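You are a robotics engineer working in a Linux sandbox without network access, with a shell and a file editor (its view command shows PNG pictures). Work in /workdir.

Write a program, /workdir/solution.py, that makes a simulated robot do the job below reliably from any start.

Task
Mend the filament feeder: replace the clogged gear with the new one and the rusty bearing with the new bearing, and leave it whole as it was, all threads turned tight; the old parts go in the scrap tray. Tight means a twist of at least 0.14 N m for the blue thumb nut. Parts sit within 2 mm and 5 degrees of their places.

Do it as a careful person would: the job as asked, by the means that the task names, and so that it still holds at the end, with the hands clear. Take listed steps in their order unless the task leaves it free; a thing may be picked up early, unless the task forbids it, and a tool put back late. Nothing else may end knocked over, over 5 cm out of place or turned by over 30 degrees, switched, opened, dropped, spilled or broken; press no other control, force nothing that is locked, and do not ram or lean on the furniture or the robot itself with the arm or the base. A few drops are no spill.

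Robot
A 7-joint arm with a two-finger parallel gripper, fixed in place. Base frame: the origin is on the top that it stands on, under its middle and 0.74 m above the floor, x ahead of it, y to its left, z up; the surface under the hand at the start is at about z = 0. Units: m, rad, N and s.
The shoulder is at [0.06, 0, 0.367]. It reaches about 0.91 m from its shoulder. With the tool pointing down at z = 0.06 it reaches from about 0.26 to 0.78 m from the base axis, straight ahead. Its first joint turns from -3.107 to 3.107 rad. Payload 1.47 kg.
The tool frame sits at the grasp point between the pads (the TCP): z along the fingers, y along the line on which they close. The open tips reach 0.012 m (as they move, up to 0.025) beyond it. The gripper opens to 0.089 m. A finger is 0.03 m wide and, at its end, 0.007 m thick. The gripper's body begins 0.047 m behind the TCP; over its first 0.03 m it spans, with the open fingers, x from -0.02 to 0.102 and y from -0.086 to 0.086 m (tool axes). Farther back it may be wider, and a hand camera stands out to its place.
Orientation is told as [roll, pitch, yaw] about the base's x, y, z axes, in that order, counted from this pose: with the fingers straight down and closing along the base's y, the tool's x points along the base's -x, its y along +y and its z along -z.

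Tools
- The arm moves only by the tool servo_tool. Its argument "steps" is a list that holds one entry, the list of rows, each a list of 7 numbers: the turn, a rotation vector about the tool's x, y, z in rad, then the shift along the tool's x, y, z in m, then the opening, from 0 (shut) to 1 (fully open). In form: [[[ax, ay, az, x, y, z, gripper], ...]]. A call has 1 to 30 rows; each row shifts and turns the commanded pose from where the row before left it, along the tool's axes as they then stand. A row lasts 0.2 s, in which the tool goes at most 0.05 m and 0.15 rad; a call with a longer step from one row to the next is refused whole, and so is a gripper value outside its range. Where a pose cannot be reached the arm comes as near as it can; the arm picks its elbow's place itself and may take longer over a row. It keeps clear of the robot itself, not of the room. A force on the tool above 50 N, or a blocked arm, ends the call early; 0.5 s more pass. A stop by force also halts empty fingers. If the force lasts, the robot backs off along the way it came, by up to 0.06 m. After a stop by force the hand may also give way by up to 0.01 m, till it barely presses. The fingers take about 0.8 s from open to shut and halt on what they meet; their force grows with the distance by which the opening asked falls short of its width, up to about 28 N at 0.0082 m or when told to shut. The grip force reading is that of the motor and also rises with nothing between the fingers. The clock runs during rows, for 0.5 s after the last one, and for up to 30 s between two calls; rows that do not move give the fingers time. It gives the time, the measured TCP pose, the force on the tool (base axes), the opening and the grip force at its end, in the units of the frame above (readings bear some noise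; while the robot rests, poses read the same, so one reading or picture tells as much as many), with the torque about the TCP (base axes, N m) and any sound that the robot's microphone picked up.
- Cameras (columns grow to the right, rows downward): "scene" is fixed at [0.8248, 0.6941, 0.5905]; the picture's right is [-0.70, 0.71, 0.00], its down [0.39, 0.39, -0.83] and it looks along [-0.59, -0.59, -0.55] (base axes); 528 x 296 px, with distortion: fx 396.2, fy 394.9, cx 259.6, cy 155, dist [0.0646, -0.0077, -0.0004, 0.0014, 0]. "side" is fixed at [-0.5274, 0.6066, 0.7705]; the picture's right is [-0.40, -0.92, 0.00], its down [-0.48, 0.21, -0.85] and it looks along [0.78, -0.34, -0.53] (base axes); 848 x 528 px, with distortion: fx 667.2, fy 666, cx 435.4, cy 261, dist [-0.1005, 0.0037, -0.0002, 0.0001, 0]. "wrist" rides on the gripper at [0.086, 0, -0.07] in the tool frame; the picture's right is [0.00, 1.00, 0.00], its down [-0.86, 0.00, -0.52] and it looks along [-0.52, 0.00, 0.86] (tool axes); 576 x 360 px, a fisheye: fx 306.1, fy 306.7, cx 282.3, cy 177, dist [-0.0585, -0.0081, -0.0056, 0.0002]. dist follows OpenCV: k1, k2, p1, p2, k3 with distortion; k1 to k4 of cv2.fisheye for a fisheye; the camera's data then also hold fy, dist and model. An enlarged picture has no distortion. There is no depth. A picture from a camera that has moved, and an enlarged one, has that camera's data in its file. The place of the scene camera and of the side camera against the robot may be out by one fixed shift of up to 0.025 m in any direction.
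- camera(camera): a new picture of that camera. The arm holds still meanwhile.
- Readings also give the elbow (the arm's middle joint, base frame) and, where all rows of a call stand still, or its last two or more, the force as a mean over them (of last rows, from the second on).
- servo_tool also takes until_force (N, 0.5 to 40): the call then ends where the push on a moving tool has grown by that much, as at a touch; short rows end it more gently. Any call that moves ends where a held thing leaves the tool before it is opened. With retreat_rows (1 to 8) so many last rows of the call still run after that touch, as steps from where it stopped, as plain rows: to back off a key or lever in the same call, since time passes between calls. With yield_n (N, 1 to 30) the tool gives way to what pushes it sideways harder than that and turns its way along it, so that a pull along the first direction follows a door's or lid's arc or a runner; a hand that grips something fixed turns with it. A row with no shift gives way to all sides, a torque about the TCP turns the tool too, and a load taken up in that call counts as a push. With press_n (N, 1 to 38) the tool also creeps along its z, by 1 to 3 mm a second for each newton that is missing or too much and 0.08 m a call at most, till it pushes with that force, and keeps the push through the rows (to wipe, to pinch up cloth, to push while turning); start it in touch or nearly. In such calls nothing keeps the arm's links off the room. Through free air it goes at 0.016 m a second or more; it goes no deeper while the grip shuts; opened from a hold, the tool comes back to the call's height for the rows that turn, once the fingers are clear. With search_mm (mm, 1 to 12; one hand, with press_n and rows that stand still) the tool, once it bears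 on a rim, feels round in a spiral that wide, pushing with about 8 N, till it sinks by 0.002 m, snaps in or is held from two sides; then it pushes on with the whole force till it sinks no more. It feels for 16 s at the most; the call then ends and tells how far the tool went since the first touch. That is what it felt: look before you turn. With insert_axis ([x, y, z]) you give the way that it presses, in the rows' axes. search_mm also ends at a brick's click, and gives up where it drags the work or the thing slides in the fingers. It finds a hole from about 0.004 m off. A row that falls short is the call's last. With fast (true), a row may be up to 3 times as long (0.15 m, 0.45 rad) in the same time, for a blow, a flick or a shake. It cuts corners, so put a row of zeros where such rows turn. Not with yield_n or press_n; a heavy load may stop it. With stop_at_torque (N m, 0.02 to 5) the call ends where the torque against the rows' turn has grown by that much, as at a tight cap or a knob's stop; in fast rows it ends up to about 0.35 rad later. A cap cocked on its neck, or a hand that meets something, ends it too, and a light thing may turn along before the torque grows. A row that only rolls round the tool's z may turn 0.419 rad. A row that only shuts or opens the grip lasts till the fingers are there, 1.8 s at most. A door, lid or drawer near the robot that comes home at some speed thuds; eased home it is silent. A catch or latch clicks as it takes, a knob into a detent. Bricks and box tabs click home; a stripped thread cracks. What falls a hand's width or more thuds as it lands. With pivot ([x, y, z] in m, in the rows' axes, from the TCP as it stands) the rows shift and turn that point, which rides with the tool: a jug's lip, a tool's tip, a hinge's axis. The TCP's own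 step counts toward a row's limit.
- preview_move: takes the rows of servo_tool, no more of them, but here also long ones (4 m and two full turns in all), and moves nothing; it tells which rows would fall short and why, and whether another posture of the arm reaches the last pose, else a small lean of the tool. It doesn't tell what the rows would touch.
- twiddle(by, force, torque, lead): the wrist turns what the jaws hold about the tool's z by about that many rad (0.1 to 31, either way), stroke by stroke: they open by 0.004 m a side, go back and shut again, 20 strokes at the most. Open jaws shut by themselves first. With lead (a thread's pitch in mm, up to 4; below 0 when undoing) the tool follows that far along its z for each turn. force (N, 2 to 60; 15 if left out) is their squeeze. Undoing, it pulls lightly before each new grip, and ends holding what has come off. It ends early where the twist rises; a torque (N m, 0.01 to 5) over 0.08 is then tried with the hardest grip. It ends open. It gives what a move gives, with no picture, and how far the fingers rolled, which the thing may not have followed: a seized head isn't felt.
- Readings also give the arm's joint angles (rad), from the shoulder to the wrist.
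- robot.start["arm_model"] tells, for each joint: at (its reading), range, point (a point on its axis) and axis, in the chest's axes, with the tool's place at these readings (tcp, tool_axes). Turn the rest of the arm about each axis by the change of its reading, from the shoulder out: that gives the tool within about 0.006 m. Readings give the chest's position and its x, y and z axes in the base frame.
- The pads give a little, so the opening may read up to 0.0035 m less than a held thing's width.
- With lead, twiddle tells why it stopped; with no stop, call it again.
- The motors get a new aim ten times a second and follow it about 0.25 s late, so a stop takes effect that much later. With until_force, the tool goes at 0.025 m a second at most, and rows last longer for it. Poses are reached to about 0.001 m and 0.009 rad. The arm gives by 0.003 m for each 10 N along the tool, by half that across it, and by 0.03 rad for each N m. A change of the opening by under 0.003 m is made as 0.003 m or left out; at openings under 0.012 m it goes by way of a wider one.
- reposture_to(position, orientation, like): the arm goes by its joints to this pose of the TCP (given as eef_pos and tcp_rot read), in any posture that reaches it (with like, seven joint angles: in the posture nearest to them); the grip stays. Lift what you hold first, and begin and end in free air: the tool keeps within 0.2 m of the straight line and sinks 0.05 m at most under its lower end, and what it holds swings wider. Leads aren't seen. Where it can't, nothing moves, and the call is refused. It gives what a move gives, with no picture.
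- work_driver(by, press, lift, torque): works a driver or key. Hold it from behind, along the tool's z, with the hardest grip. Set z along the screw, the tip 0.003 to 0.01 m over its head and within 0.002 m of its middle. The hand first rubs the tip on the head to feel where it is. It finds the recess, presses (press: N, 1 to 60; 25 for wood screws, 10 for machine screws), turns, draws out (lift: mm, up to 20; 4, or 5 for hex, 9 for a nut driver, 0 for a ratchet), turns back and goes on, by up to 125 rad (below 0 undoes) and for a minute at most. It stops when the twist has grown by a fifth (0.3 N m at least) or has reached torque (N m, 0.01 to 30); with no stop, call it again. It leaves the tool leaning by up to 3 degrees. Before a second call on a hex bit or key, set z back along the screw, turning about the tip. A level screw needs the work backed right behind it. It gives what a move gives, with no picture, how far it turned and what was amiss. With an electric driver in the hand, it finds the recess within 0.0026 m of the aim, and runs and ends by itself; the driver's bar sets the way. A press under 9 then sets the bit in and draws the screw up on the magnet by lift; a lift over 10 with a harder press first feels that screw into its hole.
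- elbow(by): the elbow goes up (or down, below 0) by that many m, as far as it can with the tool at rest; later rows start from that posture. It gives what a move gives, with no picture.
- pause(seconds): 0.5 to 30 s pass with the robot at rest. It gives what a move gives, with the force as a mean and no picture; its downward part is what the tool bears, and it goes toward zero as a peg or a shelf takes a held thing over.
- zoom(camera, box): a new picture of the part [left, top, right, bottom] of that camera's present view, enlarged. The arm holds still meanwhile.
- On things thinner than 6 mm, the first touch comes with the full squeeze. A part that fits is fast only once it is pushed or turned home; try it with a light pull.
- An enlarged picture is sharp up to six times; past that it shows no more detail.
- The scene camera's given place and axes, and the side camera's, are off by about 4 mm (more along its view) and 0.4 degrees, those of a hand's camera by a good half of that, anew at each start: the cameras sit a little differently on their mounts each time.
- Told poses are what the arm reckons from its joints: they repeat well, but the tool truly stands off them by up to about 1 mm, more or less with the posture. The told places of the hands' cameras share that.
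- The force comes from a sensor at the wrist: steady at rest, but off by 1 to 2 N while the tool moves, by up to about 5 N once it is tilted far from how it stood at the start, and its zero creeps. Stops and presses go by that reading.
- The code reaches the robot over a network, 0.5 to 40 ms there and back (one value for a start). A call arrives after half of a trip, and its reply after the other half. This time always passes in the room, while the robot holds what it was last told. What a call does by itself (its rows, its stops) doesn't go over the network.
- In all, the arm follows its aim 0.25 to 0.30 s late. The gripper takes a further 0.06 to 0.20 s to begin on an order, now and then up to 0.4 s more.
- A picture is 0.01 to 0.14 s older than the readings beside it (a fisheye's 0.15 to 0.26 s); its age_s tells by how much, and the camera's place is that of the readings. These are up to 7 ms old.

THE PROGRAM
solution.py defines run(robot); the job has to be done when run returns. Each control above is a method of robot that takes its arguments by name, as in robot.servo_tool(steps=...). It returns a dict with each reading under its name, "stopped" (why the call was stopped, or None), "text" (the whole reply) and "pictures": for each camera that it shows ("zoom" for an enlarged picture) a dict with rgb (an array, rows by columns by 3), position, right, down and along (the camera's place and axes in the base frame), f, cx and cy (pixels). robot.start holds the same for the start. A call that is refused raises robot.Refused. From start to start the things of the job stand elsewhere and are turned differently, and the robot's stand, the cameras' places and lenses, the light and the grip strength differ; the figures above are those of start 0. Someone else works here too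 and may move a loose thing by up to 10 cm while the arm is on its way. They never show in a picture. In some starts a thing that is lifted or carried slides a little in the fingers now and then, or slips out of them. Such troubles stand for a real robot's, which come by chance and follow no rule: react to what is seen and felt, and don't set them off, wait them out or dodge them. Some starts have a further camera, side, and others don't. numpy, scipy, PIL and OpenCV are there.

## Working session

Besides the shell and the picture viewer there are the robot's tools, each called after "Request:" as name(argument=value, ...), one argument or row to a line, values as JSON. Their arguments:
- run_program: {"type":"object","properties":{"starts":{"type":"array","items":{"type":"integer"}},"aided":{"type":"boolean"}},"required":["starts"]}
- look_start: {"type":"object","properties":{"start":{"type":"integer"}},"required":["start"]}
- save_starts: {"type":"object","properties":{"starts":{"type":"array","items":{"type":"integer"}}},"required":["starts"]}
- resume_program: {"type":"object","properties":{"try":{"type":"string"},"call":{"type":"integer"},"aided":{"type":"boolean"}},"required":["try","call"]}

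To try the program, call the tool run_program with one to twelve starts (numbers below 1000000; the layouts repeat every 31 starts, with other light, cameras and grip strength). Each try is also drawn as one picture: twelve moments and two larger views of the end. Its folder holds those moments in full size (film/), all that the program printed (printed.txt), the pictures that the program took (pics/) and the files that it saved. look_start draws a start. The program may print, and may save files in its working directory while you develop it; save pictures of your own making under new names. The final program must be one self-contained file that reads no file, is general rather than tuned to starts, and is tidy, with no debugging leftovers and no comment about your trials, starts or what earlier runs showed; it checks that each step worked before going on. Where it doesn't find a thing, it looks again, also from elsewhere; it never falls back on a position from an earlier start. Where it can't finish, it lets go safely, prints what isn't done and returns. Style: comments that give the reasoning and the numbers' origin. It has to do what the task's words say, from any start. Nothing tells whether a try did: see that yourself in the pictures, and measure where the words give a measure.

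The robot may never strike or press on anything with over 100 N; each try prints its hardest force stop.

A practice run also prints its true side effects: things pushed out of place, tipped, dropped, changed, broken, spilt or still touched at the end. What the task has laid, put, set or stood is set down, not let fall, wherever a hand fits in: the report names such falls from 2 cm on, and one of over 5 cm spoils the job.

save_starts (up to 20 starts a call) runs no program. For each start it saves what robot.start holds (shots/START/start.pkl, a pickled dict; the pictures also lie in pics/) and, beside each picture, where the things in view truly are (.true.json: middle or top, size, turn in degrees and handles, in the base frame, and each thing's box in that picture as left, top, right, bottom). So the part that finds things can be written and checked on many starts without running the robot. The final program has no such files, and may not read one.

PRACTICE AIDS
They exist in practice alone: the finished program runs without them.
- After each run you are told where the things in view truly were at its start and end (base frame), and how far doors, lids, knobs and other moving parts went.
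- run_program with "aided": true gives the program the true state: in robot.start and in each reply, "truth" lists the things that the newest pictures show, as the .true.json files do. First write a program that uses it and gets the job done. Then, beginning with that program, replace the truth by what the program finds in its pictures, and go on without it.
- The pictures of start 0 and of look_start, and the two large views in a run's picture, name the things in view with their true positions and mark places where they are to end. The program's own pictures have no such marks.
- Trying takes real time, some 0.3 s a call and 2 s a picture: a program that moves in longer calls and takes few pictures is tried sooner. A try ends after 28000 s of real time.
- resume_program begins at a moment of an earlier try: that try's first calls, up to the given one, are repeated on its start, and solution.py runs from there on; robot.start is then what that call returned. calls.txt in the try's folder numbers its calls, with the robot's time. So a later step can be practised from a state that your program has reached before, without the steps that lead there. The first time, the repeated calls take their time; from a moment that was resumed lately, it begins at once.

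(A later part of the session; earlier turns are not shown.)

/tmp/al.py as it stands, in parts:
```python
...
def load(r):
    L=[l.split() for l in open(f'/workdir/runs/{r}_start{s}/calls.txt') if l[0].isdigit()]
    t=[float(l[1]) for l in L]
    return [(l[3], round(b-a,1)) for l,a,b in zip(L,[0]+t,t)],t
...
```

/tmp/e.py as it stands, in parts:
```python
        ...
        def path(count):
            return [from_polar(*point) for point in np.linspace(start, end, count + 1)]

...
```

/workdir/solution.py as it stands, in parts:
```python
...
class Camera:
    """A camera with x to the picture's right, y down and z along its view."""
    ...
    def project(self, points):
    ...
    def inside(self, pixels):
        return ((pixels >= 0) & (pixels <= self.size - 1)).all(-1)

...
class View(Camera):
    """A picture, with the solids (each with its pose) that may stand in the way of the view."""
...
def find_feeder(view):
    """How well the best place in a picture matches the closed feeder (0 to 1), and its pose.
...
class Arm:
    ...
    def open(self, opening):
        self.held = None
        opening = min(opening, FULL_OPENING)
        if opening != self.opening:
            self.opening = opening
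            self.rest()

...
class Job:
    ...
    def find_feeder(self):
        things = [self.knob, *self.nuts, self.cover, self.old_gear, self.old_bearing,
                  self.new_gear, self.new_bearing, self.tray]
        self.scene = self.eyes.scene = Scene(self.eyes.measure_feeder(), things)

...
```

View /workdir/runs/049_start9319/film.png

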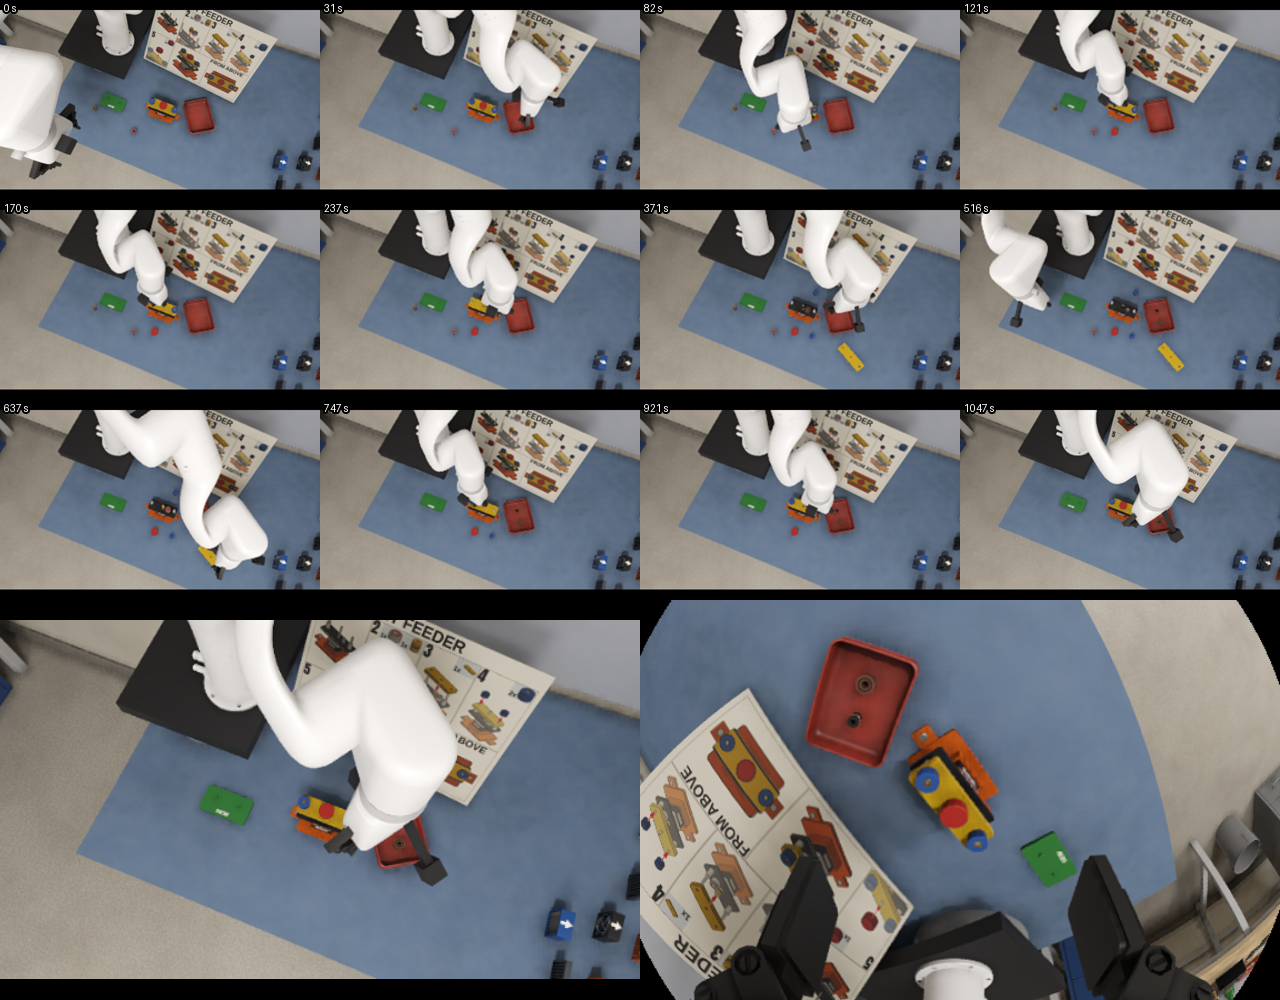

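```bash
cd /workdir; for r in 049_start9319 049_start12734 045_start2990; do echo $r; ls runs/$r/pics | grep png | sed 's/.png//; s/_wrist/w/; s/_zoom/z/' | tr '\n' ' '; echo; ls runs/$r/film | tr '\n' ' '; echo; done
```

```text
049_start9319
000_scene 000_side 000w 001_scene 002z 007z 009z 012z 014z 017z 019z 021z 024z 026w 027z 028z 029z 030z 031z 032z 035w 036z 038w 039z 042w 043z 044z 045z 046z 047z 048z 051w 052z 054w 055z 058w 059z 060z 061z 062z 063z 064z 067w 068z 070w 071z 084w 087w 167w 169w 247w 249w 266w 268w 283z 285w 286z 289w 290z 302z 312z 314w 315z 317w 318z 328z 337z 339w 340z 346w 347z 356z 366w 367z 369w 370z 375z 405w 406z 408w 409z 414z 450w 451z 453w 454z 459z 487w 488z 490w 491z 501z 584w 585z 587w 588z 597z 691w 692z 694w 695z 700z 730z 732z 
00_0s.png 01_31s.png 02_82s.png 03_121s.png 04_170s.png 05_237s.png 06_371s.png 07_516s.png 08_637s.png 09_747s.png 10_921s.png 11_1047s.png 
049_start12734
000_scene 000_side 000w 001_scene 002z 007z 009z 012z 014z 017z 019z 021z 024z 026w 027z 028z 029z 030z 031z 032z 035w 036z 038w 039z 042w 043z 044z 045z 046z 047z 048z 050w 051z 054w 055z 057w 058z 059z 060z 061z 062z 063z 066w 067z 068z 069z 070z 071z 072z 075w 076z 079w 080z 082w 083z 086w 087z 089w 090z 091z 092z 093z 094z 095z 098w 099z 102w 103z 105w 106z 109w 110z 123w 125w 205w 207w 280w 282w 299w 301w 312z 314w 315z 317w 318z 334z 347z 350w 351z 353w 354z 364z 373z 378w 379z 382w 383z 388z 417w 418z 420w 421z 423w 424z 426w 427z 432z 458w 459z 461w 462z 469z 501w 502z 504w 505z 517z 596w 597z 599w 600z 607z 700w 701z 703w 704z 710z 763z 765z 
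00_0s.png 01_31s.png 02_70s.png 03_122s.png 04_172s.png 05_248s.png 06_383s.png 07_535s.png 08_701s.png 09_822s.png 10_960s.png 11_1070s.png 
045_start2990
000_scene 000_side 000w 001_scene 002z 006z 009z 011z 014z 016z 018z 021z 023z 026w 027z 028z 029z 030z 031z 032z 034w 035z 038w 039z 041w 042z 043z 044z 045z 046z 047z 050w 051z 053w 054z 057w 058z 059z 060z 061z 062z 063z 065w 066z 069w 070z 082w 085w 165w 167w 245w 248w 269w 272w 283z 285w 286z 288w 289z 301z 315z 317w 318z 320w 321z 331z 341z 343w 344z 346w 347z 353z 357w 358z 360w 361z 363z 365w 366z 368w 369z 375z 399w 400z 402w 403z 409z 435w 436z 438w 439z 446z 478w 479z 481w 482z 487z 572w 573z 575w 576z 582z 666w 667z 669w 670z 676z 727z 730z 
00_0s.png 01_33s.png 02_75s.png 03_122s.png 04_174s.png 05_248s.png 06_347s.png 07_482s.png 08_630s.png 09_780s.png 10_913s.png 11_1016s.png 
```

```bash
cd /workdir; cmp solution.py dev/sol_045.py && cmp solution.py runs/049_start9319/solution.py && echo "solution.py is the one last run"; cat > /tmp/inside.py <<'E'
import json,sys,numpy as np,cv2
sys.dont_write_bytecode=True
sys.path.insert(0,'/workdir')
import solution as S
rows=[]
for r,ns,p in [('049_start9319',(450,453,691,694),(.32,-.175)),('049_start12734',(458,461,700,703),(.225,-.43)),('045_start2990',(435,438,666,669),None)]:
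    row=[]
    if p is None:
        d=json.load(open(f'/workdir/runs/{r}/pics/006_zoom.json')); d['rgb']=cv2.imread(f'/workdir/runs/{r}/pics/006_zoom.png')[...,::-1]
        p=S.find_feeder(S.View(d))[1].p[:2]
    for n in ns:
        d=json.load(open(f'/workdir/runs/{r}/pics/{n}_wrist.json')); im=cv2.imread(f'/workdir/runs/{r}/pics/{n}_wrist.png'); d['rgb']=im
        u,v=S.Camera(d).project(np.r_[p,.06])[0].astype(int)
        u,v=np.clip(u,90,486),np.clip(v,90,270)
        c=cv2.resize(im[v-90:v+90,u-90:u+90],(320,320),interpolation=cv2.INTER_CUBIC)
        cv2.putText(c,f'{r[9:]} #{n}',(4,16),0,.55,(255,255,255),2); row.append(c)
    rows.append(np.hstack(row))
cv2.imwrite('/tmp/inside.png',np.vstack(rows))
E
python /tmp/inside.py
```

```text
solution.py is the one last run
```

```bash
cd /workdir; grep -H "Again\|Stopped" runs/045_*/printed.txt runs/049_*/printed.txt | sed 's#runs/##; s#/printed.txt##'; grep -l mended runs/045_*/printed.txt runs/049_*/printed.txt | wc -l
```

```text
045_start1458:Again: the thumb nut left the fingers.
045_start1676:Again: the new bearing is no longer where it was.
045_start2767:Again: the hand has met something.
045_start2990:Again: the new gear is no longer where it was.
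045_start3208:Again: something is in the way of the hand.
049_start11375:Again: the cover left the fingers.
049_start11375:Again: the new gear is no longer where it was.
049_start11692:Again: the new gear needs a straighter grip.
049_start12048:Again: the new bearing needs a straighter grip.
049_start9319:Again: the new gear left the fingers.
049_start9663:Again: the cover left the fingers.
24
```

View /tmp/inside.png

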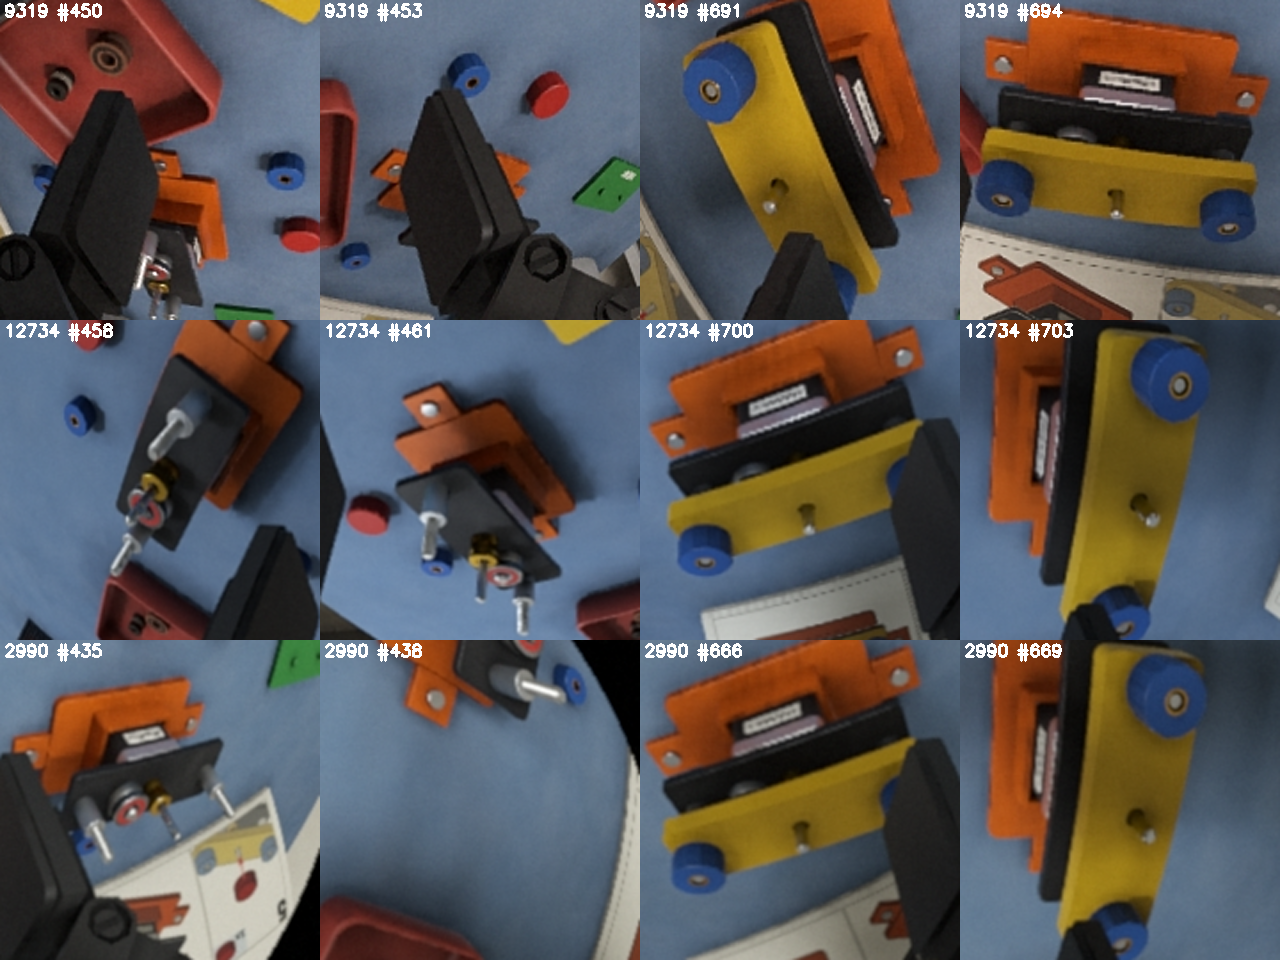

